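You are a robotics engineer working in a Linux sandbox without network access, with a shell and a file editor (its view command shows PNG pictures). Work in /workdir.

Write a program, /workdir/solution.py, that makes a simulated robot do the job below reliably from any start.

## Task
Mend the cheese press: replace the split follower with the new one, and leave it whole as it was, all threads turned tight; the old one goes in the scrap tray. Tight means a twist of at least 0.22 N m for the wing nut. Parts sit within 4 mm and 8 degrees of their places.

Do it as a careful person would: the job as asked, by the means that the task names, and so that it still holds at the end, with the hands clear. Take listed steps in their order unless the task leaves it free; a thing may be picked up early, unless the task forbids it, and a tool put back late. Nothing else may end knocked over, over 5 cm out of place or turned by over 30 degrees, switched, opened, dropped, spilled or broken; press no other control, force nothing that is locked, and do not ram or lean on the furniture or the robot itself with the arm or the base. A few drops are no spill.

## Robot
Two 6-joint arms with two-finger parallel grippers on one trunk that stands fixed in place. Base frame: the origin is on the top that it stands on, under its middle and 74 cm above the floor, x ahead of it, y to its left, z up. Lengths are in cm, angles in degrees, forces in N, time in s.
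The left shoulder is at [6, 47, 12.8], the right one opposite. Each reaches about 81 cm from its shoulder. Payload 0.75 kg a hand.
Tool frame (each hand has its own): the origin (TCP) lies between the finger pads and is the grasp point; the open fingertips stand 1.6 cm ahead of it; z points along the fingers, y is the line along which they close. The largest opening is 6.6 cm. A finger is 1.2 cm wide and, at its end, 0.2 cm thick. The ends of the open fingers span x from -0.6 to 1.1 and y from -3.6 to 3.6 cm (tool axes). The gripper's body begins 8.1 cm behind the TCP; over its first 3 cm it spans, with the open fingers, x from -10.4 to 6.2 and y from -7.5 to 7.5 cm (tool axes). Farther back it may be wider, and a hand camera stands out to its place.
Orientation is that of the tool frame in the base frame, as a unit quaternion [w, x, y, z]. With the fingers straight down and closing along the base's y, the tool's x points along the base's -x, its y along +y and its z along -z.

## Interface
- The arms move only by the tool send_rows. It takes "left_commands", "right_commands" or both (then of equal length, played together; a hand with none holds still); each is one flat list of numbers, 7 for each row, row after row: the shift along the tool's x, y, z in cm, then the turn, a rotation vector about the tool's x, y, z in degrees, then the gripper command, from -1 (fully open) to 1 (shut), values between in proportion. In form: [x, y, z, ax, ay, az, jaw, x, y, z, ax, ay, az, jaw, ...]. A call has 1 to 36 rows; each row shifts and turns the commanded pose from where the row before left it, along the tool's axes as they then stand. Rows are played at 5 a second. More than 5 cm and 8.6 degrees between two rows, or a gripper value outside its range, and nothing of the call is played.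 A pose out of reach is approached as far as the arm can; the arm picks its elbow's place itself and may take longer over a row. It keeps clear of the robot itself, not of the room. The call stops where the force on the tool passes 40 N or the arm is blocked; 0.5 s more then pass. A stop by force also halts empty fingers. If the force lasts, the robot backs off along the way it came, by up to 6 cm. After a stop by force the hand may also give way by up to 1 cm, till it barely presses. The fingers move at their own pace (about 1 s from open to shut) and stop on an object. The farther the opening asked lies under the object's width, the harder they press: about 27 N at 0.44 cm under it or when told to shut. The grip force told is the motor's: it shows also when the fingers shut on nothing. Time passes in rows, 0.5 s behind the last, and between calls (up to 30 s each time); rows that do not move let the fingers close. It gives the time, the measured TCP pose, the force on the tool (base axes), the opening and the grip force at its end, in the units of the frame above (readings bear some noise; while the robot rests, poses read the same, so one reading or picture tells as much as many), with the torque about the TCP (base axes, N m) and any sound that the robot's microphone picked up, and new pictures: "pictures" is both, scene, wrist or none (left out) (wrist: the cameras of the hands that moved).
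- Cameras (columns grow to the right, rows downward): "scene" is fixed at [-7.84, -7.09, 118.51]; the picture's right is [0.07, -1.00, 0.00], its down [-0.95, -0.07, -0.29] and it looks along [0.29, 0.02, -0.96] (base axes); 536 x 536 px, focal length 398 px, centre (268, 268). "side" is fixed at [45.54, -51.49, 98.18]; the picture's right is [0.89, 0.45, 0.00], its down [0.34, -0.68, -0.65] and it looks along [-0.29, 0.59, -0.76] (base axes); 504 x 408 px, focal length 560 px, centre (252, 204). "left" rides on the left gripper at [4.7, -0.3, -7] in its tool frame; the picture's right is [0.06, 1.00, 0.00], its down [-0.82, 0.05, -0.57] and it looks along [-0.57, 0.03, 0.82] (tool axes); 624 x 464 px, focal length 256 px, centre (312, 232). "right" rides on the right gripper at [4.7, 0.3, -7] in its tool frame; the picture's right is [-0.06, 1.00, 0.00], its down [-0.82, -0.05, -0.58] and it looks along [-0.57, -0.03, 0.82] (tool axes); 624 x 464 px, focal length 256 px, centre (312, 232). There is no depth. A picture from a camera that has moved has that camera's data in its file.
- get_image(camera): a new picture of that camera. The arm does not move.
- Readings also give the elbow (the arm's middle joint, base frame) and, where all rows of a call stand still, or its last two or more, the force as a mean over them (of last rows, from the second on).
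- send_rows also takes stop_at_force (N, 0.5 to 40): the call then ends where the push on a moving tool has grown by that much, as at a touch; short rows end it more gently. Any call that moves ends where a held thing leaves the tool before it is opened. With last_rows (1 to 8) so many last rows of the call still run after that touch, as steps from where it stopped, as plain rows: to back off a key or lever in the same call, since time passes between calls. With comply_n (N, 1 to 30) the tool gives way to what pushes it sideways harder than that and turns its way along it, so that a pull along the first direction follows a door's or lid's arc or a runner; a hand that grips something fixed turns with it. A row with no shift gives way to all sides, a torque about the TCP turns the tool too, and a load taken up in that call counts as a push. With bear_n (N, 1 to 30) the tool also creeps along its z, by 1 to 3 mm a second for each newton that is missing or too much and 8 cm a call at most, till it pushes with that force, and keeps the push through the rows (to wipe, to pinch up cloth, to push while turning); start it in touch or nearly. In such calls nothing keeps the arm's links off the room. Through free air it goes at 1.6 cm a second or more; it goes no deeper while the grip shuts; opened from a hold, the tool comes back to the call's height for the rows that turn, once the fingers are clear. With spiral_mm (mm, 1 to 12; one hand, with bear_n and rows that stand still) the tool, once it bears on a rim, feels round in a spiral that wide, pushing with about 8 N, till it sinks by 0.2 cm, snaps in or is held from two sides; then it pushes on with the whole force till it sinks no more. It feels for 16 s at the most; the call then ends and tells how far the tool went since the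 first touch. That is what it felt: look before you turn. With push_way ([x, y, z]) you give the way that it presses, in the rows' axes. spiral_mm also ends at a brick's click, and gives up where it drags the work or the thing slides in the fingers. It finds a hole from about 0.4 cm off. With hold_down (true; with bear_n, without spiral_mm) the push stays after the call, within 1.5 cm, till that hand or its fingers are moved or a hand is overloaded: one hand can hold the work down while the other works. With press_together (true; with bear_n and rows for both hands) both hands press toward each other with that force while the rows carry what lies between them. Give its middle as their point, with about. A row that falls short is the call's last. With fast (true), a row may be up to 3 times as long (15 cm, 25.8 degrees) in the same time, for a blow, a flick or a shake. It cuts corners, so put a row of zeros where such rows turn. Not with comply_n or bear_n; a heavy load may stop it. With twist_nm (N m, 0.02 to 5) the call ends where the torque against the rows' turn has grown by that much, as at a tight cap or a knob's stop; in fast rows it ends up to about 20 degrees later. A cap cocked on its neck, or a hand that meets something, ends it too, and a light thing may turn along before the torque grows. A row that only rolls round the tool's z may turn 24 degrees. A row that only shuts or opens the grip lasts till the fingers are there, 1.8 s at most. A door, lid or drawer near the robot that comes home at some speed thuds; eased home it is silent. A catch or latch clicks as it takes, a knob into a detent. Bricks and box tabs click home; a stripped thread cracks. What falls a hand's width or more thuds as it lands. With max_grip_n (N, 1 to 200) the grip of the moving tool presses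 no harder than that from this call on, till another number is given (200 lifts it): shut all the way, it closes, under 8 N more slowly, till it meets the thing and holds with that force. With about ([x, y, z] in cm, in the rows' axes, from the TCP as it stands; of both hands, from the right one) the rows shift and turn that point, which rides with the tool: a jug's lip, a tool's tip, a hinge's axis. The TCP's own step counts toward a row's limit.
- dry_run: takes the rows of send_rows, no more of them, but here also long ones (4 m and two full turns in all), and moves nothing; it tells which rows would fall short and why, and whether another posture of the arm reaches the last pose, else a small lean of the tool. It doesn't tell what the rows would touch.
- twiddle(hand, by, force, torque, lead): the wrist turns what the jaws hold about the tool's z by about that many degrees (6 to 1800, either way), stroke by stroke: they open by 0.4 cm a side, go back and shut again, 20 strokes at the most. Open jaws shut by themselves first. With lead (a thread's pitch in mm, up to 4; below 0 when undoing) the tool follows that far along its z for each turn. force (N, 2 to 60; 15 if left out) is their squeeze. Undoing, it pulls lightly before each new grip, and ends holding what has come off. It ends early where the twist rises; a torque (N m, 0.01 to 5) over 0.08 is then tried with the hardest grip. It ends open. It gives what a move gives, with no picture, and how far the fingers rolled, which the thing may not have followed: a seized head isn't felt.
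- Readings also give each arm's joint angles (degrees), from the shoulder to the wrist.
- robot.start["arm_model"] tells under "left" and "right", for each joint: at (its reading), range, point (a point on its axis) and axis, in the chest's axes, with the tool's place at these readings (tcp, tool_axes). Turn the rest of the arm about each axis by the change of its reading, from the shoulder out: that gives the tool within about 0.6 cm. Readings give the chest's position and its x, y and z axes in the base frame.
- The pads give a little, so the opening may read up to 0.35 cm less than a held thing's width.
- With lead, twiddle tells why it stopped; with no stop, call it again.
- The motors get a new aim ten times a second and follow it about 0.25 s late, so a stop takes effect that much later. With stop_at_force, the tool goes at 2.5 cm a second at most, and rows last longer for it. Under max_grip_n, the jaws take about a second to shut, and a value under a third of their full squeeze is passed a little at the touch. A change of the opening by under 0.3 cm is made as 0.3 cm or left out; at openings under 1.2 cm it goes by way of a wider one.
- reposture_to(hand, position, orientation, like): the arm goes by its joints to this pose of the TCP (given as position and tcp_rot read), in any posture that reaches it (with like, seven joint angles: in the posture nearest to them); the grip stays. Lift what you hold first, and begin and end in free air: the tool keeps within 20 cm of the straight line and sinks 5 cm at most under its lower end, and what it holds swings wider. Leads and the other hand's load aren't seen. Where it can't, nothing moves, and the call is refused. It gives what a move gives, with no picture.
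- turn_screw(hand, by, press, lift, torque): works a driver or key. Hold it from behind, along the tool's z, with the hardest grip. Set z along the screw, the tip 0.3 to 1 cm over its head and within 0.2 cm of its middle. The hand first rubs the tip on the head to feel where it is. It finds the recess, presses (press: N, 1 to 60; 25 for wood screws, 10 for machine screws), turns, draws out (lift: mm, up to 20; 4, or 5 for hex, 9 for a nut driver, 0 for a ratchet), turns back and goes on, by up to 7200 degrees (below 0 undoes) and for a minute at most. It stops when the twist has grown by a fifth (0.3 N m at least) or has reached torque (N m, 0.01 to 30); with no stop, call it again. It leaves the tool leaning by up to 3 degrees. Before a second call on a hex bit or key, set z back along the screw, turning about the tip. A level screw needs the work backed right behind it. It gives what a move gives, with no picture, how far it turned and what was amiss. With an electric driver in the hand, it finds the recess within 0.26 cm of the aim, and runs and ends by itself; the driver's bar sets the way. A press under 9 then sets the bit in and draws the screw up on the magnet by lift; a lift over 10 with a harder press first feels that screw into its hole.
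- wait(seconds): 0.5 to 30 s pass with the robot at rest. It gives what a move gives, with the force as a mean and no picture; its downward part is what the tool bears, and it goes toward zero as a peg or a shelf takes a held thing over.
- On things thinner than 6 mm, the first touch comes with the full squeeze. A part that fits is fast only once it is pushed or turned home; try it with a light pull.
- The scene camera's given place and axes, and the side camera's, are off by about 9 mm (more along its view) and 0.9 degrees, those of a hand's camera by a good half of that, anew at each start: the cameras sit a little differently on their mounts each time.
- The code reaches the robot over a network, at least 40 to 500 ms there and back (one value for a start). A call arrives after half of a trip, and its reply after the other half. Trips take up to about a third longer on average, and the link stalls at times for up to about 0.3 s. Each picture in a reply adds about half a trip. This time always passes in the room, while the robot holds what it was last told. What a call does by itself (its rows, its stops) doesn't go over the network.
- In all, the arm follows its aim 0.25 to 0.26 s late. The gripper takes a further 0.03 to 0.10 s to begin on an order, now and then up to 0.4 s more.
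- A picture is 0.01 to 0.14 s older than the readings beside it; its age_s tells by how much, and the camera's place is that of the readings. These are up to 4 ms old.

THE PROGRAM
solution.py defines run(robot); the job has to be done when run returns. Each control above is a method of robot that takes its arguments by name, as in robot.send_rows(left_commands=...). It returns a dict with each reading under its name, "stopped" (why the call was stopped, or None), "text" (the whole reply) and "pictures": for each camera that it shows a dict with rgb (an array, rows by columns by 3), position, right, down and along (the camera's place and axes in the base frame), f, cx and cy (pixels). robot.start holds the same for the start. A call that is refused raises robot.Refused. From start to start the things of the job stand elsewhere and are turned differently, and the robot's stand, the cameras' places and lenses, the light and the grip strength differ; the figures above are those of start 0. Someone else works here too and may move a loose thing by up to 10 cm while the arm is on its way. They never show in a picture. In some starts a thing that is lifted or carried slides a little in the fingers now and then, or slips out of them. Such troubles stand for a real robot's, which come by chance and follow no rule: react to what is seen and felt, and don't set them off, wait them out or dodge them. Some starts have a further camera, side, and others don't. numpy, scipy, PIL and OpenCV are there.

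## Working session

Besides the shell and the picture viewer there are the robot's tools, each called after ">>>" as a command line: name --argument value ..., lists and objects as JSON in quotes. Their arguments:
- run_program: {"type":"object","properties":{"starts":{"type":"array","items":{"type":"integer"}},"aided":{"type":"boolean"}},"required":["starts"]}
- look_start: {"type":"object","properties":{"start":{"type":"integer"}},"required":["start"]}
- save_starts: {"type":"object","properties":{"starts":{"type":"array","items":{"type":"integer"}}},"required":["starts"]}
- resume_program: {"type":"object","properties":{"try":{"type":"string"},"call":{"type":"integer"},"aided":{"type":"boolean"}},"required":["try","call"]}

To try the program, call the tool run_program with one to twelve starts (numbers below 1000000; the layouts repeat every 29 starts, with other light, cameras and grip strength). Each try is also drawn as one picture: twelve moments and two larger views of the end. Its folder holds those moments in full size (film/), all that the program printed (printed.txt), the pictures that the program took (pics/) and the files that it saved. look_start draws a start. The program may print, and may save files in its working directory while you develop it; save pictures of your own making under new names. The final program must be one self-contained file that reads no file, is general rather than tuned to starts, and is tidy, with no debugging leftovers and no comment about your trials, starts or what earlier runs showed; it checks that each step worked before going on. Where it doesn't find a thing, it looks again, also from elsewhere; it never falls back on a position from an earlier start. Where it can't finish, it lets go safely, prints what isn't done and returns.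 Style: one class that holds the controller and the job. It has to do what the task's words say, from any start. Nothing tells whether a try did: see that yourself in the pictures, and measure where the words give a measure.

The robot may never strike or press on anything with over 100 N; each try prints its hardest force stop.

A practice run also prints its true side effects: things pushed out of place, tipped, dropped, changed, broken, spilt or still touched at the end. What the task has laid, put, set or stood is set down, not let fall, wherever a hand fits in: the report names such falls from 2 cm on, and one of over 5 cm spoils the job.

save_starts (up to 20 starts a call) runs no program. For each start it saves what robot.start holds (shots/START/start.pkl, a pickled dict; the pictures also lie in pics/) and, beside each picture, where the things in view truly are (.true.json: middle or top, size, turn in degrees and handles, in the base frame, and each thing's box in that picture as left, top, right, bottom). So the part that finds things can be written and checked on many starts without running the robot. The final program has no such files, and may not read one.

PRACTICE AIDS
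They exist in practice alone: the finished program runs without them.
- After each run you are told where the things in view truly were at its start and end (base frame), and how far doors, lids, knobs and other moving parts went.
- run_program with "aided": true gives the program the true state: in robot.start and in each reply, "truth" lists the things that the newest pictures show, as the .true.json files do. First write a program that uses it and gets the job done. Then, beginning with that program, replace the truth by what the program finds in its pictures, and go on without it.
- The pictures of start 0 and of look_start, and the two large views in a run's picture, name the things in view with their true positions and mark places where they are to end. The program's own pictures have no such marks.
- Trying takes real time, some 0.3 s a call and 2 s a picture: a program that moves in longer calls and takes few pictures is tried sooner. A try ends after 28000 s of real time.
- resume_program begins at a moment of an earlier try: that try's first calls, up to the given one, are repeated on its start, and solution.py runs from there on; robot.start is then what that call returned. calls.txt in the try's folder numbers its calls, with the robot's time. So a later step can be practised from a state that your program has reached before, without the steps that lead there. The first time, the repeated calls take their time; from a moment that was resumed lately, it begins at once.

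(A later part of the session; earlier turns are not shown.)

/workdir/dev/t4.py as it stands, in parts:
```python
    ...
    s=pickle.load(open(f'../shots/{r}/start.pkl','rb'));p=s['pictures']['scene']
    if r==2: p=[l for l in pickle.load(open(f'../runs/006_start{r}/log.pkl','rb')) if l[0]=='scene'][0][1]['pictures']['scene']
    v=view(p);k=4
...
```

```bash
cd /workdir/dev; for f in build.sh harness.py x4.py x6.py ev.py dl.sh show.sh ov.py rp.py ed.py tl.py; do echo "#### $f"; cat $f; done
```

```text
#### build.sh
#!/bin/bash
cd /workdir
cat src/[a-z]_*.py > solution.py
[ "$1" = final ] || cat dev/harness.py >> solution.py
python3 -c "import solution" && rm -rf __pycache__
#### harness.py


# ======================= dev harness
import pickle, time, traceback, inspect
np.set_printoptions(precision=2, suppress=True, linewidth=220)
class Rec:
    def __init__(s, robot):
        s.r = robot; s.start = robot.start; s.Refused = robot.Refused; s.calls = []; s.truth = robot.start.get('truth'); s.clock = 0; s.snaps = []; s.after = {}; s.J = None
    def __getattr__(s, name):
        def call(**kw):
            assert len(s.calls) < 1500, 'call limit'
            if s.calls and s.calls[-1][0] == 'get_image': s.after[len(s.calls)] = s.J.snapshot()
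            o = getattr(s.r, name)(**kw)
            slim = {k: v for k, v in o.items() if k != 'pictures'}
            slim['pictures'] = {c: {k: v for k, v in p.items() if k != 'rgb'} for c, p in (o.get('pictures') or {}).items()}
            s.calls.append((name, kw, slim, where()))
            if o.get('truth'): s.truth = o['truth']
            s.clock = o.get('clock', s.clock)
            if name == 'send_rows':
                h = 'left' if 'left_commands' in kw else 'right'
                snd = [l for l in o['text'].split('\n') if 'sound' in l or 'heard' in l]
                print(len(s.calls), 't%.0f' % s.clock, where(), h[0], len(kw[h + '_commands']) // 7, np.array(o[h + '_position']), 'F', np.array(o[h + '_wrist_force']), 'Tz', o[h + '_ft_torque'][2], 'w', o[h + '_gripper_width'], ('STOP ' + o['stopped'][:110]) if o['stopped'] else '', *snd)
            return o
        return call
def where():
    f = inspect.currentframe(); out = []
    while f:
        n = f.f_code.co_name
        if n == 'mend': break
        if n not in ('where', 'call', 'send', 'follow', 'wrapped', 'picture', '<genexpr>', '<lambda>', 'insist', 'sight', 'recognise', 'remove_nut', 'run_down', 'match'): out.append(n)
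        f = f.f_back
    return '/'.join(out[::-1][-4:])
TRUE = {'base': ('press base', 9.25), 'new follower': ('new follower', 1.55), 'split follower': ('split follower', 1.55), 'block': ('pusher block', 2.5), 'bar': ('press bar', 0.9), 'first nut': ('wing nut', 1.22), 'second nut': ('wing nut', 1.22), 'mould': ('cheese mould', 4), 'tray': ('scrap', .4)}
def versus(J, truth, names):
    out = ''
    for n in names:
        if n in TRUE and truth:
            c = carry(J.pose(n), (0, 0, TRUE[n][1])); ts = [t for t in truth if t['name'] == TRUE[n][0]]
            if ts:
                t = min(ts, key=lambda t: norm(t.get('centre', t.get('top')) - c))
                out += ' | %s %s' % (n, c - t.get('centre', t.get('top')))
                if n in ('base', 'bar') + NUTS: out += ' y%.1f' % wrap(yaw_of(J.pose(n)) - t['yaw'], 180)
                if t.get('tilt') or tilt_of(J.pose(n)) > 1: out += ' tilt %.1f/%s' % (tilt_of(J.pose(n)), t.get('tilt'))
    return out
PROBE = False
def probe(J, R):
    for nut, way in ((NUTS[1], -1), (NUTS[0], 1)):
        hand, end = J.straddle(nut, way); J.grip(hand, 0); out = []
        def yaw():
            T = R.truth; return min([t for t in T if t['name'] == 'wing nut'], key=lambda t: norm(t['centre'] - J.position(nut)))['yaw'] - [t for t in T if t['name'] == 'press base'][0]['yaw']
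        y0 = yaw(); b0 = [t for t in R.truth if t['name'] == 'press base'][0]['yaw']
        for _ in range(22):
            J.roll(hand, way * 2.5); d = wrap(yaw() - y0); db = wrap([t for t in R.truth if t['name'] == 'press base'][0]['yaw'] - b0); out.append('%.2f/%.0f/%.0f' % (J.arms[hand].twist, d, db))
            if abs(d) > 6 or abs(J.arms[hand].twist) > 0.6 or abs(db) > 3: break
        print('PROBE', way, *out); J.grip(hand, FULL_OPENING); J.rise(hand, 4)
def run(robot):
    R = Rec(robot); J = R.J = PressMender(R); t0 = time.time()
    pic, fit, settle = J.picture, J.fit, J.settle
    def picture(camera):
        v = pic(camera); R.snaps.append((len(R.calls), camera, where(), J.snapshot(), J.table, J.clutter, dict(J.spots))); return v
    def wrapped(view, names=None):
        o = fit(view, names)
        if 'search' not in where(): print('  FIT', len(R.calls), where(), {k[:6]: round(float(v), 2) for k, v in sorted(o.items())}, versus(J, R.truth, sorted(o)))
        return o
    J.picture, J.fit = picture, wrapped
    def wrapped(hand, goal, *a, **k):
        o = settle(hand, goal, *a, **k); print('  SETTLED', (J.pose(hand) - goal)[:3, 3], turn_of(inv(goal) @ J.pose(hand)) / DEG); return o
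    J.settle = wrapped
    search = J.search
    def wrapped(view, name, *a):
        o = search(view, name, *a); b = J.snapshot(); J.restore(o.model); print('  SEARCH', len(R.calls), where(), name, '%.2f' % o[0], versus(J, R.truth, [name, 'base'])); J.restore(b); return o
    J.search = wrapped
    for E in (Setback, Unfinished):
        E.__init__ = lambda s, *a: print('!!!!', type(s).__name__, len(R.calls), *a)
    try:
        J.mend()
        print('MENDED at call', len(R.calls), J.turns)
        if PROBE and max(J.turns.values()) < 1 and J.nodes['new follower'].parent == 'base': probe(J, R)
    except Exception: print('!!!! CRASH', traceback.format_exc())
    finally:
        R.snaps.append((len(R.calls), None, 'end', J.snapshot(), J.table, J.clutter, dict(J.spots)))
        st = dict(robot.start); st['pictures'] = {c: {k: v for k, v in p.items() if k != 'rgb'} for c, p in st['pictures'].items()}
        pickle.dump((st, R.calls, R.snaps, R.after), open('log.pkl', 'wb'))
        print('END clock', R.clock, 'real %.0f' % (time.time() - t0), 'cpu %.0f' % time.process_time(), 'pictures', len(R.snaps)); print(' ' * 3000)
#### x4.py

# ======================= drop experiment
def inject(J, rng, lo=0, hi=18):
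    """Makes the next travel with a load lose it at a random row."""
    R = J.robot; send = J.send; J.armed = False
    def dropping(hand, moves, **o):
        name = J.held(hand)
        if not (J.armed and name and where().endswith('travel/dropping')): return send(hand, moves, **o)
        J.armed = False; k = int(min(rng.integers(lo, hi), len(moves) - 1)); J.hand = hand
        rows = [[*m, 1] for m in moves[:k]] + [[*m, 1 - 2 * (J.arms[hand].opening + 1.0) / FULL_OPENING] for m in [*moves[k:k + 2], np.zeros(6), np.zeros(6), np.zeros(6)]] + [[0] * 6 + [1]] * 2
        J.read(R.send_rows(**{hand + '_commands': np.ravel(rows).tolist()})); J.arms[hand].lag = np.zeros(6)
        J.dropped = J.position(name)
        try: send(hand, np.zeros((5, 6)))
        finally:
            t = truly(J, name, J.dropped); b = truly(J, 'base', 0)
            print('DROP', len(R.calls), name, 'row', k, 'from', J.dropped, 'to', t and (t['centre'], 'tilt', t['tilt'], t['foot_top_z'], 'press', carry(inv(upright(b['centre'], b['yaw'])), t['centre'])[:2].round(1).tolist()))
    J.send = dropping
def truly(J, name, near):
    ts = [t for t in J.robot.truth if t['name'] == TRUE[name][0]]
    if name in NUTS and len(ts) > 1:
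        other = J.position(NUTS[name == NUTS[0]]); return max(ts, key=lambda t: norm(t['centre'] - other))
    return ts[0] if ts else None
#### x6.py
_mend = PressMender.mend
def mend(J):
    R = J.robot; rng = np.random.default_rng(int(abs(R.start['pictures']['scene']['position'][0]) * 1000)); inject(J, rng)
    take, route = J.take, J.route; count = defaultdict(int)
    def wrapped(name, plan):
        print('TAKE', len(R.calls), name, tuple(plan.hold)[:3], plan.hold.tilts[0], 'to', plan.parent, plan.local[:3, 3], 'tilt %.0f' % tilt_of(J.pose(name)))
        take(name, plan); count[name] += 1
        if count[name] == 1 and name in DROPS: J.armed = True
    J.take = wrapped
    seek = J.seek
    def wrapped(name):
        try: seek(name)
        finally: print('SOUGHT', len(R.calls), versus(J, R.truth, [name]), J.nodes[name].parent, J.position(name))
    J.seek = wrapped
    _mend(J)
PressMender.mend = mend
DROPS = ('bar', 'block', *FOLLOWERS)
#### ev.py
from rp import *
import re
for R in runs(sys.argv[1]):
    txt=open(R.dir+'/printed.txt').read();m=re.search(r'MENDED at call (\d+)',txt);n=int(m.group(1)) if m else len(R.calls)
    Ts=[c[2]['truth'] for c in R.calls[:n] if c[0]=='send_rows' and c[2].get('truth')];s=''
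    if Ts:
        T=Ts[-1];B=[t for t in T if t['name']=='press base'][0];P=inv(upright((*B['centre'][:2],0),B['yaw']))
        for t in T:
            z={'whey pan':3.8,'cheese mould':7.4,'new follower':10.5,'pusher block':12.7,'press bar':16.1,'wing nut':18.2}.get(t['name'])
            if z:
                c=carry(P,t['centre'])
                if 'nut' in t['name']: c[0]=abs(c[0])-10
                s+=' %s %.2f%s'%(t['name'].split()[-1][:3],norm(c-(0,0,z)),'/t%d'%t['tilt'] if t['tilt'] else '')
    print(R.name,'OK ' if 'is mended' in txt else 'FAIL',n,s,'searches',txt.count('SEARCH')-3)
    for l in txt.split('\n'):
        if l.startswith(('!!!!','PROBE')): print('     ',l.replace('!!!! ','').replace(" where it should be","")[:230])
    for i,c in enumerate(R.calls[:n],1):
        for l in c[2]['text'].split('\n'):
            if 'sound' in l or 'heard' in l: print('      SOUND',i,c[3],l[:100])
#### dl.sh
#!/bin/bash
for d in /workdir/runs/$1; do echo "== $(basename $d)"; grep -E "^(DROP|SOUGHT|!!!!|Stopped|The press|TAKE.*tilt [0-9][0-9])" $d/printed.txt | sed -E "s/ +/ /g; s/np.float64//g; s/'leans.*'cost': [0-9]+\}//; s/'(hand|heading|lean|release)': //g; s/(\.[0-9]{2})[0-9]+/\1/g; s/Not done.*//; s/ where it should be//; s/[{}',]//g" | grep -v "slipped out" | cut -c1-170; done
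#### show.sh
#!/bin/bash
# show.sh run from to [name]
python3 - "$@" <<'PY'
import sys,re,glob
run,a,b=sys.argv[1],int(sys.argv[2]),int(sys.argv[3]);names=sys.argv[4:];n=0
for l in open(glob.glob('/workdir/runs/'+run)[0]+'/printed.txt'):
    l=l.rstrip();m=re.match(r' *(?:FIT )?(\d+) ',l)
    if m: n=int(m.group(1))
    if not a<=n<=b or not l.strip(): continue
    if 'FIT' in l:
        p=l.split(' | ');d=eval(p[0][p[0].index('{'):])
        l=p[0][:p[0].index('{')]+' '.join(f'{k[:5].strip()}:{v*100:.0f}' for k,v in d.items())+' '+' '.join(x for x in p[1:] if x.startswith(tuple(names+['base'])))
    print(re.sub(r' +',' ',l).replace('bring/','').replace('[ ','[').replace(' ]',']'))
PY
#### ov.py
from rp import *
# ov.py cols run:call,call ...   overlay of the model as the run had it after that picture
ims=[]
for a in sys.argv[2:]:
    r,ns=a.split(':');R=Run(r)
    for n in map(int,ns.split(',')):
        J,v=R.at(n)
        if n in R.after: J.restore(R.after[n])
        else: J.recognise(v,[v.eye.split()[0]])
        ims.append(cv2.resize(draw(J,v,1,None,f'{r} {n}'),(468,348),interpolation=cv2.INTER_AREA))
grid(ims,int(sys.argv[1]))
#### rp.py
"""Offline access to logged runs."""
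import glob,pickle,sys,time,json
from lv import grid,zoom
exec(''.join(open(f).read() for f in sorted(glob.glob('/workdir/src/[a-z]_*.py'))))
exec(open('/workdir/dev/harness.py').read())
class Run:
    def __init__(s,name):
        s.dir=sorted(glob.glob('/workdir/runs/'+name))[0];s.name=s.dir.split('/')[-1]
        s.start,s.calls,s.snaps,s.after=(*pickle.load(open(s.dir+'/log.pkl','rb')),{})[:4]
    def rgb(s,n,c):
        fs=sorted(glob.glob(f'{s.dir}/pics/*_{c}.png'),key=lambda f:int(f.split('/')[-1].split('_')[0]))
        return cv2.imread(fs[sum(c in x[2]['pictures'] for x in s.calls[:n])])[...,::-1].copy()
    def view(s,n):
        (c,p),=s.calls[n-1][2]['pictures'].items();return make_view(c,dict(p,rgb=s.rgb(n,c)))
    def truth(s,n): return s.calls[n-1][2].get('truth')
    def at(s,n=None):
        sn=s.snaps[-1] if n is None else [x for x in s.snaps if x[0]==n][0]
        J=PressMender(SimpleNamespace(start=s.start));J.restore(sn[3]);J.table,J.clutter,J.spots=sn[4:7];J.spots=dict(J.spots)
        pad=(MAP_SHAPE[1]-J.table.shape[1])//2;J.table,J.clutter=(np.pad(m,((0,0),(pad,pad))) for m in (J.table,J.clutter))
        if sn[1] in HANDS: J.hand=sn[1]
        for k in SOLIDS:
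            if J.nodes[k].solids: J.nodes[k].solids=SOLIDS[k]
        return J,(s.view(sn[0]) if sn[1] else None)
def runs(pat): return [Run(d.split('/')[-1]) for d in sorted(glob.glob('/workdir/runs/'+pat),key=lambda d:(d.split('/')[-1][:3],int(d.split('start')[-1]))) if glob.glob(d+'/log.pkl')]
def draw(J,v,sc=1,crop=None,txt=None,names=None):
    im=zoom((v.image-15).clip(0,255).astype(np.uint8),sc,crop,txt);o=np.array(crop[:2]) if crop else 0
    for p in (J.edges(v,names or list(J.nodes)).pixel-o+.5)*sc-.5: cv2.circle(im,tuple((p*16).round().astype(int)),12,(0,255,255),-1,cv2.LINE_AA,4)
    return im
#### ed.py
def sub(f,a,b,n=1):
    f='/workdir/src/'+f if '/' not in f else f
    s=open(f).read()
    assert s.count(a)>=1,('missing',f,a[:60])
    assert n==0 or s.count(a)==n,('count',s.count(a),a[:60])
    open(f,'w').write(s.replace(a,b))
def meth(f,name,new):
    """replace a whole method/function"""
    import re
    f='/workdir/src/'+f;s=open(f).read()
    m=re.search(r'^( *)def '+name+r'\(',s,re.M);assert m,name
    ind=len(m.group(1));e=re.search(r'\n\n+(?= {0,%d}[^ \n])|\n*\Z'%ind,s[m.start():])
    open(f,'w').write(s[:m.start()]+new.strip('\n')+s[m.start()+e.start():] if new else s[:m.start()]+s[m.start()+e.end():])
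#### tl.py
from rp import *
# tl.py run from to thing
R=Run(sys.argv[1]);a,b=int(sys.argv[2]),int(sys.argv[3])
import re
for i,(name,kw,o,wh) in enumerate(R.calls[a-1:b],a):
    if name!='send_rows': continue
    h='left' if 'left_commands' in kw else 'right';p=np.array(o[h+'_position']);T=o.get('truth') or []
    rows=np.array(kw[h+'_commands']).reshape(-1,7)
    s=' | '.join('%s %s %.0f t%s'%(t['name'].split()[-1][:3],t['centre'],t['yaw'],t['tilt']) for t in T if any(n in t['name'] for n in sys.argv[4:]) and 'centre' in t)
    snd=[l for l in o['text'].split('\n') if 'sound' in l or 'heard' in l]
    print(re.sub(' +',' ',' '.join(map(str,(i,'/'.join(w[:5] for w in wh.split('/')[-2:]),h[0],'%.0f'%rows[:,5].sum(),p.round(1),'F',np.round(o[h+'_wrist_force']).astype(int),'T',o[h+'_ft_torque'][2],'w',o[h+'_gripper_width'],'|',s,(o['stopped'] or '')[:90],*snd)))).replace('[ ','[').replace(',',''))
```

```bash
cd /workdir/dev; export OMP_NUM_THREADS=1; ./dl.sh '019*47'; ./show.sh '019*47' 1 30 tray | cut -c1-220 | grep -E "FIT|SEARCH"; ./show.sh '019*47' 310 345 tray split | cut -c1-220
```

```text
== 019_start47
DROP 219 bar row 15 from [ 4.15 19.88 8.15] to ([3.4 19.8 0.9] tilt 0 [0.0 1.8] press [5.1 18.7])
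SOUGHT 225 | bar [ 0.31 -0.06 0.14] y-0.2 None [ 3.71 19.75 0.14]
DROP 261 block row 1 from [24.5 21.48 16.4 ] to ([22.7 19.2 12.7] tilt 0 [10.2 15.2] press [-0.2 0.1])
SOUGHT 267 | base [ 0.26 0.17 -0.04] y0.2 None [23.06 19.56 0.01]
SOUGHT 271 | block [ 0.37 0.22 -0.01] base [23.06 19.42 10.19]
DROP 305 split follower row 11 from [12.81 3.77 21.26] to ([9.5 2.2 1.6] tilt 0 [0.0 3.1] press [-13.5 17.1])
SOUGHT 311 | split follower [ 0.49 -0.16 -0.26] tilt 2.6/0 None [ 9.91 2.05 -0.2 ]
!!!! Setback 325 the tray isnt seen
!!!! Setback 328 the tray isnt seen
!!!! Setback 348 the tray isnt seen
!!!! Setback 351 the tray isnt seen
!!!! Setback 374 the split follower isnt seen
!!!! Unfinished 374 the split follower isnt seen
Stopped as the split follower isnt seen. 
 FIT 3 survey/calibrate_camera left:95 
 FIT 5 survey/calibrate_camera right:100 
 SEARCH 6 survey/find base 0.82 | base [-0.27 -1.27 -0.05] y-0.1 | base [-0.27 -1.27 -0.05] y-0.1
 SEARCH 6 survey/find tray 0.86 | tray [-0.24 -1.52 -0.] | base [-0.25 -1.23 -0.05] y-0.2
 SEARCH 6 survey/find new follower 1.00 | new follower [-0.18 -1.38 -0.05] | base [-0.25 -1.24 -0.05] y-0.2
 FIT 8 survey/calibrate_arm bar:93 base:84 block:81 first:96 left:100 mould:87 new f:88 pan:51 secon:69 split:40 tray:74 base [0.1 0.13 -0.05] y-0.5 tray [-0.1 -0.07 -0.]
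 FIT 10 survey/calibrate_arm bar:84 base:85 block:85 first:91 left:100 mould:93 new f:66 pan:39 secon:89 split:70 tray:72 base [0.02 0.25 -0.05] y-0.5 tray [-0.2 0.02 -0.]
 FIT 13 survey/calibrate_arm bar:70 base:83 block:60 mould:79 new f:84 pan:42 right:100 secon:88 split:41 tray:83 base [0.15 0.05 -0.05] y0.0 tray [0.31 -0.36 -0.]
 FIT 15 survey/calibrate_arm bar:67 base:79 block:66 first:79 mould:82 new f:87 pan:39 right:100 secon:58 split:80 tray:88 base [0.2 0.03 -0.05] y0.3 tray [0.48 -0.42 -0.]
 FIT 21 turn_nut/straddle bar:87 base:86 first:76 left:100 mould:62 new f:85 pan:87 split:78 tray:50 base [0.08 0.21 -0.05] y0.2 tray [0.45 -0.35 -0.]
 FIT 23 turn_nut/straddle bar:89 base:87 first:76 left:100 mould:58 new f:75 pan:84 split:69 tray:69 base [0.08 0.23 -0.05] y0.3 tray [0.4 -0.32 -0.]
 FIT 27 turn_nut/straddle bar:86 base:90 first:93 left:100 mould:56 new f:85 pan:74 split:57 tray:75 base [0.11 0.22 -0.05] y0.3 tray [0.37 -0.32 -0.]
310 t602 look_for/reach/travel/dropping l 6 [9.64 5.57 14.07] F [-0.7 4.2 -3.8] Tz 0.03 w 6.6
 SEARCH 311 seek/look_for/find split follower 0.66 | split follower [0.49 -0.16 -0.26] tilt 2.6/0 | base [0.3 0.13 -0.04] y0.4
SOUGHT 311 | split follower [0.49 -0.16 -0.26] tilt 2.6/0 None [9.91 2.05 -0.2]
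TAKE 311 split follower ('right', 75, 0) (0, 0) to tray [-0. -0. 0.4] tilt 3
312 t609 take/grip/dropping r 2 [29.08 -46.77 31.47] F [4.9 -0.5 6.1] Tz 0.03 w 5.01
313 t615 reach/rest/travel/dropping l 29 [30.08 46.42 31.36] F [-0.8 0.8 -1.9] Tz 0.0 w 6.6
314 t622 take/reach/travel/dropping r 30 [10.36 1.26 9.5] F [-0.5 -1. -1.2] Tz 0.0 w 5.01
 FIT 315 take bar:44 base:57 mould:8 new f:67 pan:83 right:97 split:89 tray:85 base [0.38 0.18 -0.04] y0.8 split follower [0.55 -0.07 -0.12] tilt 1.7/0 tray [0.67 -0.62 -0.]
316 t624 take/move/dropping r 4 [10.41 1.5 5.32] F [1.7 10.1 1.7] Tz 0.07 w 5.01
 FIT 317 take bar:40 base:73 mould:0 pan:78 right:97 split:76 tray:84 base [0.39 0.23 -0.04] y0.7 split follower [0.58 -0.03 -0.14] tray [0.7 -0.64 -0.]
318 t626 take/settle/move/dropping r 4 [10.48 1.55 3.36] F [0.8 9.6 3.2] Tz 0.05 w 5.04
319 t627 take/settle/move/dropping r 3 [10.48 1.54 3.39] F [1.5 7.2 0.9] Tz 0.0 w 5.01
320 t629 take/settle/move/dropping r 3 [10.34 1.62 3.54] F [0. 0.5 -2.2] Tz -0.02 w 5.01
 SETTLED [-0. -0.02 0.04] [0.19 0.18 -0.05]
321 t630 take/grip/dropping r 2 [10.38 1.63 3.45] F [-0.2 2.4 0.7] Tz -0.02 w 2.05
 FIT 322 take bar:61 base:30 mould:0 pan:3 right:84 split:70 tray:72 base [0.39 0.27 -0.04] y0.5 split follower [0.44 -0.01 -0.12] tilt 1.0/0 tray [0.72 -0.63 -0.]
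323 t632 take/rise/move/dropping r 6 [10.35 1.54 5.27] F [-1. -2.7 -3.6] Tz 0.03 w 2.05
324 t637 put/reach/travel/dropping r 20 [9.51 -18.47 7.63] F [0.7 2.3 -2.3] Tz -0.06 w 2.04
 FIT 325 put bar:0 base:48 pan:22 right:36 split:10 tray:14 base [0.2 0.2 -0.04] y0.3 split follower [0.51 -0.08 0.04] tilt 0.7/20 tray [0.42 -0.65 -0.]
 FIT 325 put/refit bar:0 base:48 pan:22 right:66 split:52 tray:19 base [0.2 0.2 -0.04] y0.3 split follower [0.67 0.44 -0.07] tilt 0.8/20 tray [0.42 -0.66 -0.]
 SEARCH 325 put/search_nearby split follower 0.59 | split follower [0.66 0.45 -0.21] tilt 0.5/20 | base [0.2 0.21 -0.04] y0.3
!!!! Setback 325 the tray isn't seen where it should be
Setback: the tray isn't seen where it should be.
326 t642 back_off/rise/move/dropping r 7 [9.35 -18.73 11.45] F [-1.4 -0.9 -3.7] Tz 0.02 w 2.04
327 t644 put/reach/travel/dropping r 6 [9.48 -19.04 7.31] F [-0.1 0.1 1.4] Tz 0.07 w 2.04
 FIT 328 put bar:1 base:47 pan:12 right:35 split:4 tray:8 base [0.19 0.22 -0.04] y0.3 split follower [0.47 -0.06 0.07] tilt 0.4/19 tray [0.41 -0.63 -0.]
 FIT 328 put/refit bar:1 base:47 pan:12 right:63 split:50 tray:11 base [0.19 0.22 -0.04] y0.3 split follower [0.64 0.45 -0.11] tilt 0.4/19 tray [0.41 -0.63 -0.]
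 SEARCH 328 put/search_nearby split follower 0.53 | split follower [0.64 0.46 -0.19] tilt 0.1/19 | base [0.19 0.22 -0.05] y0.3
!!!! Setback 328 the tray isn't seen where it should be
Setback: the tray isn't seen where it should be.
329 t648 back_off/rise/move/dropping r 7 [9.29 -18.89 11.32] F [0.9 5.5 -0.6] Tz 0.02 w 2.04
330 t652 put/reach/travel/dropping r 19 [10.32 1.61 6.33] F [0.8 6.4 -0.8] Tz 0.0 w 2.04
 FIT 331 put bar:38 base:56 mould:0 right:47 split:22 tray:76 base [0.39 0.24 -0.05] y0.4 split follower [0.38 -0.12 0.11] tilt 0.6/19 tray [0.87 -0.59 -0.]
 FIT 331 put/refit bar:39 base:56 mould:0 right:51 split:31 tray:76 base [0.39 0.24 -0.05] y0.4 split follower [0.59 -0.22 -0.09] tilt 0.7/19 tray [0.87 -0.59 -0.]
 SEARCH 331 put/search_nearby split follower 0.42 | split follower [0.75 -0.09 -0.7] tilt 0.8/19 | base [0.34 0.4 -0.05] y0.4
332 t656 put/lower/move/dropping r 5 [10.19 1.59 5.52] F [1.2 10.2 0.4] Tz 0.03 w 2.04
333 t658 put/lower/move/dropping r 5 [10.09 1.53 4.92] F [1.4 5. 0.2] Tz -0.02 w 2.04
334 t659 put/lower/move/dropping r 5 [10.24 1.58 4.22] F [-1.5 -11.4 -1.5] Tz 0.06 w 2.04
 FIT 335 put bar:58 base:39 mould:0 pan:2 right:62 split:8 tray:80 base [0.32 0.45 -0.05] y0.5 split follower [0.73 -0.02 -0.41] tilt 1.0/7 tray [0.88 -0.66 -0.]
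 FIT 335 put/refit bar:58 base:41 mould:0 pan:2 right:74 split:44 tray:80 base [0.32 0.45 -0.05] y0.5 split follower [0.53 -0.03 -0.52] tilt 1.1/7 tray [0.88 -0.66 -0.]
 SEARCH 335 put/search_nearby split follower 0.61 | split follower [0.65 0.03 -0.15] tilt 1.0/7 | base [0.32 0.45 -0.05] y0.5
336 t663 put/grip/dropping r 2 [10.2 1.74 4.19] F [-1.1 -7. -0.6] Tz 0.03 w 5.04
337 t665 put/rise/move/dropping r 5 [10.1 1.69 7.39] F [0.5 6.9 -1.9] Tz 0.01 w 5.04
 FIT 338 put bar:39 base:69 mould:0 pan:70 right:97 split:84 tray:75 base [0.55 0.35 -0.05] y0.8 split follower [0.61 -0.03 -0.1] tilt 1.0/0 tray [0.91 -0.55 -0.]
TAKE 338 split follower ('right', 75, 0) (0, 0) to tray [0. 0. 0.4] tilt 1
339 t671 take/reach/travel/dropping r 5 [10.32 1.27 10.58] F [-0.6 -5.4 -3.] Tz 0.05 w 5.04
 FIT 340 take bar:46 base:72 mould:33 new f:54 pan:89 right:97 split:90 tray:87 base [0.6 0.31 -0.05] y0.9 split follower [0.63 -0.05 -0.1] tilt 1.0/0 tray [0.9 -0.53 -0.]
341 t673 take/move/dropping r 4 [10.46 1.88 6.18] F [1. 4.9 -0.2] Tz 0.05 w 5.04
 FIT 342 take bar:45 base:69 mould:19 pan:75 right:97 split:84 tray:85 base [0.61 0.37 -0.05] y1.0 split follower [0.63 -0.02 -0.11] tilt 1.0/0 tray [0.92 -0.56 -0.]
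343 t674 take/settle/move/dropping r 4 [10.41 1.68 3.56] F [0.2 -2.9 -1.7] Tz -0.01 w 5.04
 SETTLED [-0.02 0.03 -0.04] [-0.02 -0.2 -0.02]
344 t676 take/grip/dropping r 2 [10.39 1.68 3.59] F [-1.1 -6.8 -0.7] Tz 0.04 w 2.04
 FIT 345 take bar:62 base:30 mould:0 pan:4 right:83 split:71 tray:70 base [0.62 0.39 -0.05] y0.9 split follower [0.63 -0.03 -0.1] tilt 1.0/0 tray [0.92 -0.56 -0.]
```

```bash
cd /workdir/dev; export OMP_NUM_THREADS=1; python3 tl.py '019*47' 318 375 'split' | cut -c1-200; python3 ov.py 3 '019*47:317,322,325,331,335,348'
```

```text
318 move/dropp r 0 [10.5 1.6 3.4] F [1 10 3] T 0.05 w 5.04 | fol [9.5 2.2 1.6] 155 t0 
319 move/dropp r -0 [10.5 1.5 3.4] F [2 7 1] T 0.0 w 5.01 | fol [9.5 2.3 1.6] 155 t0 
320 move/dropp r 0 [10.3 1.6 3.5] F [0 0 -2] T -0.02 w 5.01 | fol [9.5 2.3 1.6] 155 t0 
321 grip/dropp r 0 [10.4 1.6 3.4] F [0 2 1] T -0.02 w 2.05 | fol [9.6 2.1 1.6] 155 t0 
323 move/dropp r -0 [10.4 1.5 5.3] F [-1 -3 -4] T 0.03 w 2.05 | fol [9.6 2.1 3.4] 155 t1 
324 trave/dropp r -60 [9.5 -18.5 7.6] F [1 2 -2] T -0.06 w 2.04 | fol [9.2 -18.2 5.8] -151 t20 
326 move/dropp r -0 [9.4 -18.7 11.4] F [-1 -1 -4] T 0.02 w 2.04 | fol [9.1 -18.4 9.7] -151 t20 
327 trave/dropp r 0 [9.5 -19. 7.3] F [0 0 1] T 0.07 w 2.04 | fol [9.2 -18.8 5.5] -150 t19 
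329 move/dropp r -0 [9.3 -18.9 11.3] F [1 6 -1] T 0.02 w 2.04 | fol [9.0 -18.6 9.5] -151 t19 
330 trave/dropp r 60 [10.3 1.6 6.3] F [1 6 -1] T 0.0 w 2.04 | fol [9.6 2.2 4.3] 149 t19 
332 move/dropp r 0 [10.2 1.6 5.5] F [1 10 0] T 0.03 w 2.04 | fol [9.5 2.2 3.5] 148 t19 
333 move/dropp r -0 [10.1 1.5 4.9] F [1 5 0] T -0.02 w 2.04 | fol [9.4 2.1 2.9] 148 t17 
334 move/dropp r -0 [10.2 1.6 4.2] F [-2 -11 -2] T 0.06 w 2.04 | fol [9.5 2.1 2.2] 150 t7 
336 grip/dropp r 0 [10.2 1.7 4.2] F [-1 -7 -1] T 0.03 w 5.04 | fol [9.6 2.2 1.6] 150 t0 
337 move/dropp r -0 [10.1 1.7 7.4] F [0 7 -2] T 0.01 w 5.04 | fol [9.6 2.2 1.6] 150 t0 
339 trave/dropp r -0 [10.3 1.3 10.6] F [-1 -5 -3] T 0.05 w 5.04 | fol [9.6 2.2 1.6] 150 t0 
341 move/dropp r 0 [10.5 1.9 6.2] F [1 5 0] T 0.05 w 5.04 | fol [9.6 2.2 1.6] 150 t0 
343 move/dropp r 0 [10.4 1.7 3.6] F [0 -3 -2] T -0.01 w 5.04 | fol [9.6 2.2 1.6] 150 t0 
344 grip/dropp r 0 [10.4 1.7 3.6] F [-1 -7 -1] T 0.04 w 2.04 | fol [9.5 2.2 1.6] 149 t0 
346 move/dropp r -0 [10.4 1.6 5.2] F [1 8 -2] T 0.03 w 2.04 | fol [9.5 2.1 3.2] 149 t1 
347 trave/dropp r -60 [9.5 -18.8 7.4] F [0 -5 -1] T 0.04 w 2.04 | fol [9.2 -18.6 5.6] -152 t19 
349 move/dropp r -0 [9.4 -18.9 11.3] F [0 -2 -3] T 0.01 w 2.04 | fol [9.2 -18.7 9.4] -152 t19 
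350 trave/dropp r 0 [9.6 -18.6 7.5] F [0 -1 1] T 0.03 w 2.04 | fol [9.3 -18.4 5.7] -152 t18 
352 move/dropp r -0 [9.5 -18.7 11.5] F [0 0 -1] T 0.04 w 2.04 | fol [9.3 -18.5 9.7] -152 t19 
353 trave/dropp r 60 [10.1 1.8 6.8] F [1 7 0] T 0.05 w 2.04 | fol [9.4 2.4 4.8] 148 t17 
355 move/dropp r 0 [10. 1.5 5.4] F [0 0 -4] T -0.03 w 2.04 | fol [9.3 2.0 3.4] 147 t18 
356 move/dropp r -0 [10. 1.4 5. ] F [-1 1 0] T 0.02 w 2.04 | fol [9.2 2.0 2.9] 147 t18 
357 move/dropp r 0 [10.3 1.6 4.5] F [0 -8 -1] T 0.06 w 2.04 | fol [9.5 2.2 2.5] 149 t11 
359 move/dropp r 0 [10.1 1.7 3.8] F [0 -7 -2] T 0.02 w 2.04 | fol [9.2 2.2 1.8] 150 t3 
361 grip/dropp r 0 [10.1 1.7 3.9] F [0 -2 1] T 0.0 w 5.04 | fol [9.3 2.3 1.6] 150 t0 
362 move/dropp r -0 [10. 1.6 7.1] F [1 8 0] T 0.01 w 5.04 | fol [9.3 2.3 1.6] 150 t0 
364 trave/dropp r -0 [10.5 2. 10.7] F [-1 -6 -2] T 0.01 w 5.04 | fol [9.3 2.3 1.6] 150 t0 
366 move/dropp r 1 [10.3 1.9 5.8] F [1 4 0] T 0.07 w 5.04 | fol [9.3 2.3 1.6] 150 t0 
368 move/dropp r 0 [10.3 2. 3.6] F [0 4 1] T 0.04 w 5.04 | fol [9.3 2.3 1.6] 150 t0 
369 move/dropp r -0 [10.4 1.9 3.6] F [1 3 -1] T -0.03 w 5.04 | fol [9.3 2.3 1.6] 150 t0 
370 grip/dropp r 0 [10.4 1.9 3.6] F [3 9 1] T 0.17 w 2.04 | fol [9.3 2.2 1.6] 150 t0 
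372 move/dropp r -0 [10.4 1.8 5.4] F [3 8 -3] T 0.07 w 2.04 | fol [9.3 2.2 3.3] 150 t0 
373 trave/dropp r -44 [9.7 -18.3 7.6] F [-2 -4 -2] T -0.04 w 2.04 | fol [9.3 -18.4 5.6] -169 t26 
375 move/dropp r -0 [9.7 -18.4 6.9] F [0 3 0] T 0.01 w 2.04 | fol [9.3 -18.4 4.9] -169 t26 
```

View /tmp/a.png

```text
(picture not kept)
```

```bash
cd /workdir/dev; export OMP_NUM_THREADS=1; grep -H "STOP" ../runs/019*/printed.txt | grep -v "stroke" | sed 's#../runs/##; s#/printed.txt##' | cut -c1-230; ./dl.sh '019*29'; ./dl.sh '019*35'; ./dl.sh '019*45'
```

```text
019_start29:259 t516 take/reach/travel/dropping l 16 [-4.87 12.94 11.84] F [-0.7  2.2 -0.1] Tz 0.16 w 6.6 STOP stopped in row 16 (left hand): the force on the tool passed its limit at 40 N (the readings are from after the
019_start40:278 t604 bring/take/move/dropping l 4 [12.34 23.66 13.59] F [-1.5  4.3  1.9] Tz -0.02 w 6.5 STOP stopped in row 3 (left hand): the force on the tool passed its limit at 52 N (the readings are from after the 
019_start45:304 t849 look_for/reach/travel/dropping l 15 [-28.87  15.22  21.79] F [10.5  8.9 -7. ] Tz 0.0 w 6.6 STOP stopped in row 13 (left hand): the force on the tool passed its limit at 65 N (the readings are from after the
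019_start45:394 t1257 look_for/reach/travel/dropping l 14 [-23.74  10.39  17.42] F [ 4.7  4.9 -5.2] Tz 0.0 w 6.6 STOP stopped in row 13 (left hand): the force on the tool passed its limit at 40 N (the readings are from after the
019_start55:269 t627 bring/take/move/dropping r 5 [ 21.79 -14.63  14.99] F [ 0.1 -1.8 -3.4] Tz -0.12 w 6.61 STOP stopped in row 3 (right hand): the force on the tool passed its limit at 57 N (the readings are from after the
019_start55:271 t629 take/settle/move/dropping r 8 [ 22.37 -13.83  14.24] F [ 2.4  2.8 -5.4] Tz -0.3 w 6.61 STOP stopped in row 5 (right hand): the force on the tool passed its limit at 44 N (the readings are from after the
019_start55:275 t642 bring/take/move/dropping r 4 [ 21.39 -14.99  12.85] F [-1.5 -4.5 -2.6] Tz 0.01 w 6.61 STOP stopped in row 4 (right hand): the force on the tool passed its limit at 58 N (the readings are from after the
019_start55:277 t644 take/settle/move/dropping r 6 [ 21.41 -14.68  12.86] F [-0.7 -0.7 -1.5] Tz -0.02 w 6.61 STOP stopped in row 3 (right hand): the force on the tool passed its limit at 49 N (the readings are from after the
019_start55:341 t785 put/reach/travel/dropping l 7 [20.89 22.07  7.8 ] F [ 1.5 -2.1  0.4] Tz 0.06 w 0.0 STOP stopped in row 5 (left hand): the held thing left the tool; the commanded pose is now the measured one
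== 019_start29
DROP 203 bar row 12 from [26.88 40.74 22.68] to ([25.3 37.4 0.9] tilt 0 [0.0 1.8] press [20.7 7.4])
SOUGHT 209 | bar [-0.15 -0.49 0.74] y5.1 tilt 9.3/0 None [25.13 37.05 0.75]
DROP 244 block row 14 from [-2.77 30.92 5.52] to ([-4.7 7.1 2.4] tilt 90 [-0.8 5.6] press [-20.0 -5.2])
SOUGHT 258 | block [0.13 5.11 0.02] tilt 90.0/90 None [-7.07 12.27 2.42]
TAKE 258 block (left 180 31) (-31 0) to None [30. 8. 0.] tilt 90
!!!! Setback 259 the left hand was held up on its way
TAKE 260 block (left 180 31) (-31 0) to None [30. 8. 0.] tilt 90
!!!! Setback 262 the block isnt seen
SOUGHT 267 | block [ 0.42 -0.41 0.02] tilt 90.0/90 None [-6.63 5.84 2.42]
!!!! Unfinished 267 the block cant be brought to the table
Stopped as the block cant be brought to the table. 
== 019_start35
DROP 210 bar row 15 from [27.94 44.15 22.85] to ([28.5 41.1 0.9] tilt 0 [0.0 1.8] press [26.5 -0.9])
SOUGHT 216 | bar [-0.74 -1. 2.47] y-0.5 None [27.75 40.11 2.47]
!!!! Setback 219 the bar isnt seen
SOUGHT 225 | bar [-0.63 -0.87 2.28] y-0.6 None [27.87 40.24 2.28]
!!!! Setback 233 the fingers missed the bar
!!!! Setback 238 the bar isnt seen
SOUGHT 250 | bar [ 0.54 -0.28 0.71] y-0.8 tilt 90.0/0 None [28.17 40.59 1.61]
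TAKE 250 bar (left 90 0) (0 38) to None [27. 47. 0.] tilt 90
!!!! Setback 258 the fingers missed the bar
TAKE 260 bar (left 270 0) (0 -38) to None [28. 44. 0.] tilt 90
!!!! Setback 268 the fingers missed the bar
!!!! Unfinished 268 the fingers missed the bar
Stopped as the fingers missed the bar. 
== 019_start45
DROP 209 bar row 6 from [27.7 13.67 22.74] to ([61.4 -33.7 -72.4] tilt 90 [-74.0 -70.8] press [-46.6 -54.2])
!!!! Setback 304 the left hand was held up on its way
SOUGHT 304 | bar [-33.69 47.34 73.3 ] y-16.6 tilt 0.0/90 None [27.71 13.64 0. ]
!!!! Setback 394 the left hand was held up on its way
SOUGHT 394 | bar [-33.69 47.34 73.3 ] y-16.6 tilt 0.0/90 None [27.71 13.64 0. ]
SOUGHT 401 | bar [-36. 54.78 74.01] y-24.1 tilt 90.0/90 None [24.51 21.24 1.61]
!!!! Unfinished 401 the bar cant be brought to the table
Stopped as the bar cant be brought to the table. 
```

```bash
cd /workdir/dev; cat fd.py ds2.py ds3.py; ls ../runs | cut -c1-3 | uniq -c; du -sh ../runs
```

```text
from dr import *
import multiprocessing as mp,os
cv2.setNumThreads(1)
def E(k,d): return float(os.environ.get(k,d))
exec(os.environ.get('X',''))
C=[c for c in cases() if any(k in c.name for k in sys.argv[1:]) and len(c.R.truth(c.ns[0]))>5 and (E('G',1) or not c.good)]
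def one(k):
    c=C[k];out=[];t0=time.time();prev=None
    def rep(J,s):
        d=carry(J.pose(c.name),(0,0,TRUE[c.name][1]))-p
        return '%.2f d%3.1f z%+.1f t%3.0f'%(s,min(norm(d[:2]),9.9),d[2],tilt_of(J.pose(c.name)))
    for n in c.ns[1:4]:
        J,v=c.R.at(n);J.nodes[c.name].solids=[];J.recognise(v,[v.eye.split()[0]]);p=c.t['centre']+offset(c,J,n);J.fallen.add(c.name)
        s,_,m=J.find(v,c.name,p+(3,4,0),15);J.restore(m);out.append(rep(J,s))
        if prev is None and s>SURE: prev=J,n
    if prev and len(c.ns)==5:
        J,n=prev
        for k in range(n+1,c.ns[-1]):
            if c.R.calls[k-1][0]=='send_rows': J.read(c.R.calls[k-1][2])
        v=c.R.view(c.ns[-1])
        for h in HANDS: J.nodes[h].solids=finger_solids(6.6) if v.eye.startswith(h) else []
        J.recognise(v,[c.name]);b=J.snapshot();s=J.fit(v)[c.name];J.restore(b);out.append('CLOSE '+rep(J,s))
    return '%-7s %-6s t%3d z%4.1f | '%(c.id,c.name[:5],c.t['tilt'],c.t['foot_top_z'][0])+' | '.join(out)
if __name__=='__main__':
  with mp.Pool(2) as p: print(*p.map(one,range(len(C))),sep='\n')
"""real disturbances in all logged runs"""
from rp import *
import re
seen=set()
for d in sorted(glob.glob('/workdir/runs/0*'),reverse=True):
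    if not glob.glob(d+'/log.pkl'): continue
    try: R=Run(d.split('/')[-1])
    except Exception: continue
    st=int(R.name.split('start')[-1]);txt=open(d+'/printed.txt').read();drops=[int(x) for x in re.findall(r'^DROP (\d+)',txt,re.M)]
    for n,name in re.findall(r'Setback (\d+) the (.*?) slipped',txt):
        n=int(n)
        if n in drops: continue
        c=R.calls[n-1];g=lambda k:[(t['centre'],t['tilt']) for t in R.truth(k) or [] if t['name']==TRUE[name][0]]
        h='left' if 'left_commands' in c[1] else 'right'
        print('SLIP',R.name,n,name,c[3] if len(c)>3 else '','hand',c[2][h+'_position'],'before',g(n-1),'after',g(min(n+3,len(R.calls))))
    prev=None
    for n,c in enumerate(R.calls,1):
        T=c[2].get('truth')
        if c[0]!='send_rows' or not T: continue
        if prev and len(prev)==len(T):
            for a,b in zip(prev,T):
                pa,pb=(np.array(t.get('centre',t.get('top'))) for t in (a,b))
                if a['name']==b['name'] and norm(pa-pb)>1.5 and abs(pa[2]-pb[2])<.15 and not a.get('tilt') and (pa[2]<3 or 'base' in a['name']) and min(c[2][h+'_gripper_width'] for h in HANDS)>4.2 and a['name']!='scrap tray' and (st,a['name']) not in seen:
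                    seen.add((st,a['name']));B=[t for t in T if t['name']=='press base']
                    if not B: continue
                    P=inv(upright(B[0]['centre'],B[0]['yaw']))
                    print('MOVE',R.name,n,a['name'],'%.1f'%norm(pa-pb),'turn',wrap(b['yaw']-a['yaw']),'press xy',carry(P,pa)[:2].round(),carry(P,pb)[:2].round(),c[3][-28:] if len(c)>3 else '')
        prev=T
from rp import *
tot=defaultdict(int);N=0
for d in sorted(glob.glob('/workdir/runs/01[2-68]*')):
    if not glob.glob(d+'/log.pkl'): continue
    R=Run(d.split('/')[-1]);cur=None;out=[];N+=1
    for n,c in enumerate(R.calls,1):
        if c[0]!='send_rows': continue
        o=c[2];h='left' if 'left_commands' in c[1] else 'right';T=o.get('truth') or []
        if c[1][h+'_commands'][-1]==1 and o[h+'_gripper_width']>1 and 'stroke' not in c[3]:
            w,x,y,z=o[h+'_tcp_rot'];P=rigid(o[h+'_position'],Rotation.from_quat([x,y,z,w]).as_rotvec());wd=o[h+'_gripper_width']
            ts=[t for t in T if t['name'] in (('pusher block',) if wd>4 else ('press bar',) if wd>2.6 else ('wing nut','new follower','split follower'))]
            if not ts: continue
            t=min(ts,key=lambda t:norm(t['centre']-P[:3,3]));dz=t['centre'][2]-P[2,3]
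            if abs(dz)>5: continue
            if cur is None: cur=[t['name'],[]]
            cur[1].append(dz)
        elif cur:
            a=np.array(cur[1]);tot[cur[0]]+=1
            if len(a)>2 and (a[0]-a.min())>.45: out.append('%s@%d %.1f'%(cur[0][-8:],n,a[0]-a.min()))
            cur=None
    if out: print(R.name,out)
print(N,dict(tot))
      1 003
      1 004
      1 005
      6 006
     12 007
      6 008
      2 009
      4 010
      3 011
     12 012
     12 013
      1 014
     12 015
     12 016
     12 017
     12 018
     12 019
5.2G	../runs
```

```bash
cd /workdir/dev; export OMP_NUM_THREADS=1; python3 ds2.py 2>&1 | cut -c1-260; python3 tl.py '019*45' 298 305 'bar' | cut -c1-250; grep -c . ../runs/019*45/calls.txt; ls ../runs/019*45 ../runs/019*45/film
```

```text
SLIP 019_start55 341 split follower put/reach/travel/dropping hand [20.89, 22.07, 7.8] before [] after []
MOVE 019_start47 380 split follower 1.5 turn 0.0 press xy [-34.  22.] [-35.  21.] et_go/back_off/grip/dropping
MOVE 018_start29 362 pusher block 5.9 turn 0.0 press xy [-7. 15.] [-11.  20.] bring/take/move/dropping
MOVE 017_start34 302 new follower 5.9 turn 3.0 press xy [-35. -28.] [-30. -30.] take/reach/travel/dropping
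MOVE 016_start56 272 new follower 9.4 turn 2.0 press xy [-24. -10.] [-33. -11.] bring/take/move
SLIP 016_start54 294 new follower bring/put/reach/travel hand [20.19, -6.05, 8.65] before [([21.8, -18.6, 3.1], 1)] after [([20.6, -9.8, 1.6], 0)]
SLIP 016_start42 271 split follower bring/put/reach/travel hand [23.43, -7.16, 10.1] before [([28.4, 4.9, 3.0], 0)] after [([25.9, -1.9, 2.2], 8)]
MOVE 015_start38 267 new follower 8.2 turn 0.0 press xy [-24.  -9.] [-32.  -5.] bring/take/move
MOVE 013_start41 293 pusher block 7.9 turn 0.0 press xy [21. -5.] [ 17. -12.] bring/take/move
SLIP 013_start38 248 split follower bring/put/reach/travel hand [16.25, 4.59, 23.07] before [([16.5, 10.5, 14.2], 0)] after [([16.5, 10.7, 10.5], 0)]
MOVE 013_start34 528 wing nut 5.6 turn -8.0 press xy [ 6. 25.] [ 1. 27.] bring/take/move
SLIP 013_start32 413 bar bring/put/reach/travel hand [27.51, 35.76, 21.28] before [([27.6, 36.2, 2.8], 0)] after [([30.7, 36.1, 1.6], 90)]
SLIP 012_start38 207 block bring/take/rise/move hand [17.16, 10.32, 17.81] before [([16.5, 10.5, 12.7], 0)] after [([16.4, 10.5, 12.7], 0)]
MOVE 012_start29 297 press bar 8.8 turn 0.0 press xy [22. 11.] [24. 19.] bring/take/move
MOVE 008_start0 165 press base 3.4 turn -18.0 press xy [ 1. -3.] [0. 0.] unscrew/wind_back/roll
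Traceback (most recent call last):
  File "/workdir/dev/ds2.py", line 18, in <module>
    T=c[2].get('truth')
      ^^^^^^^^
AttributeError: 'str' object has no attribute 'get'
299 trave/dropp r -45 [44.6 -17.3 13.7] F [7 6 1] T -0.03 w 6.6 | bar [61.4 -33.7 -72.4] -76 t90 
301 trave/dropp r 91 [30.6 -47.7 31.4] F [0 0 -1] T -0.04 w 6.6 | bar [61.4 -33.7 -72.4] -76 t90 
302 trave/dropp l 150 [-8.1 23.8 28.8] F [-2 -3 2] T 0.02 w 6.6 | bar [61.4 -33.7 -72.4] -76 t90 
304 trave/dropp l 1 [-28.9 15.2 21.8] F [10 9 -7] T 0.0 w 6.6 | bar [61.4 -33.7 -72.4] -76 t90 stopped in row 13 (left hand): the force on the tool passed its limit at 65 N (the reading
305 move/dropp l -0 [-29. 15.1 25.6] F [8 8 -8] T 0.02 w 6.6 | bar [61.4 -33.7 -72.4] -76 t90 
403
../runs/019_start45:
calls.txt
film
film.png
log.pkl
pics
printed.txt
solution.py

../runs/019_start45/film:
00_0s.png
01_46s.png
02_92s.png
03_149s.png
04_215s.png
05_300s.png
06_415s.png
07_581s.png
08_766s.png
09_953s.png
10_1133s.png
11_1300s.png
```

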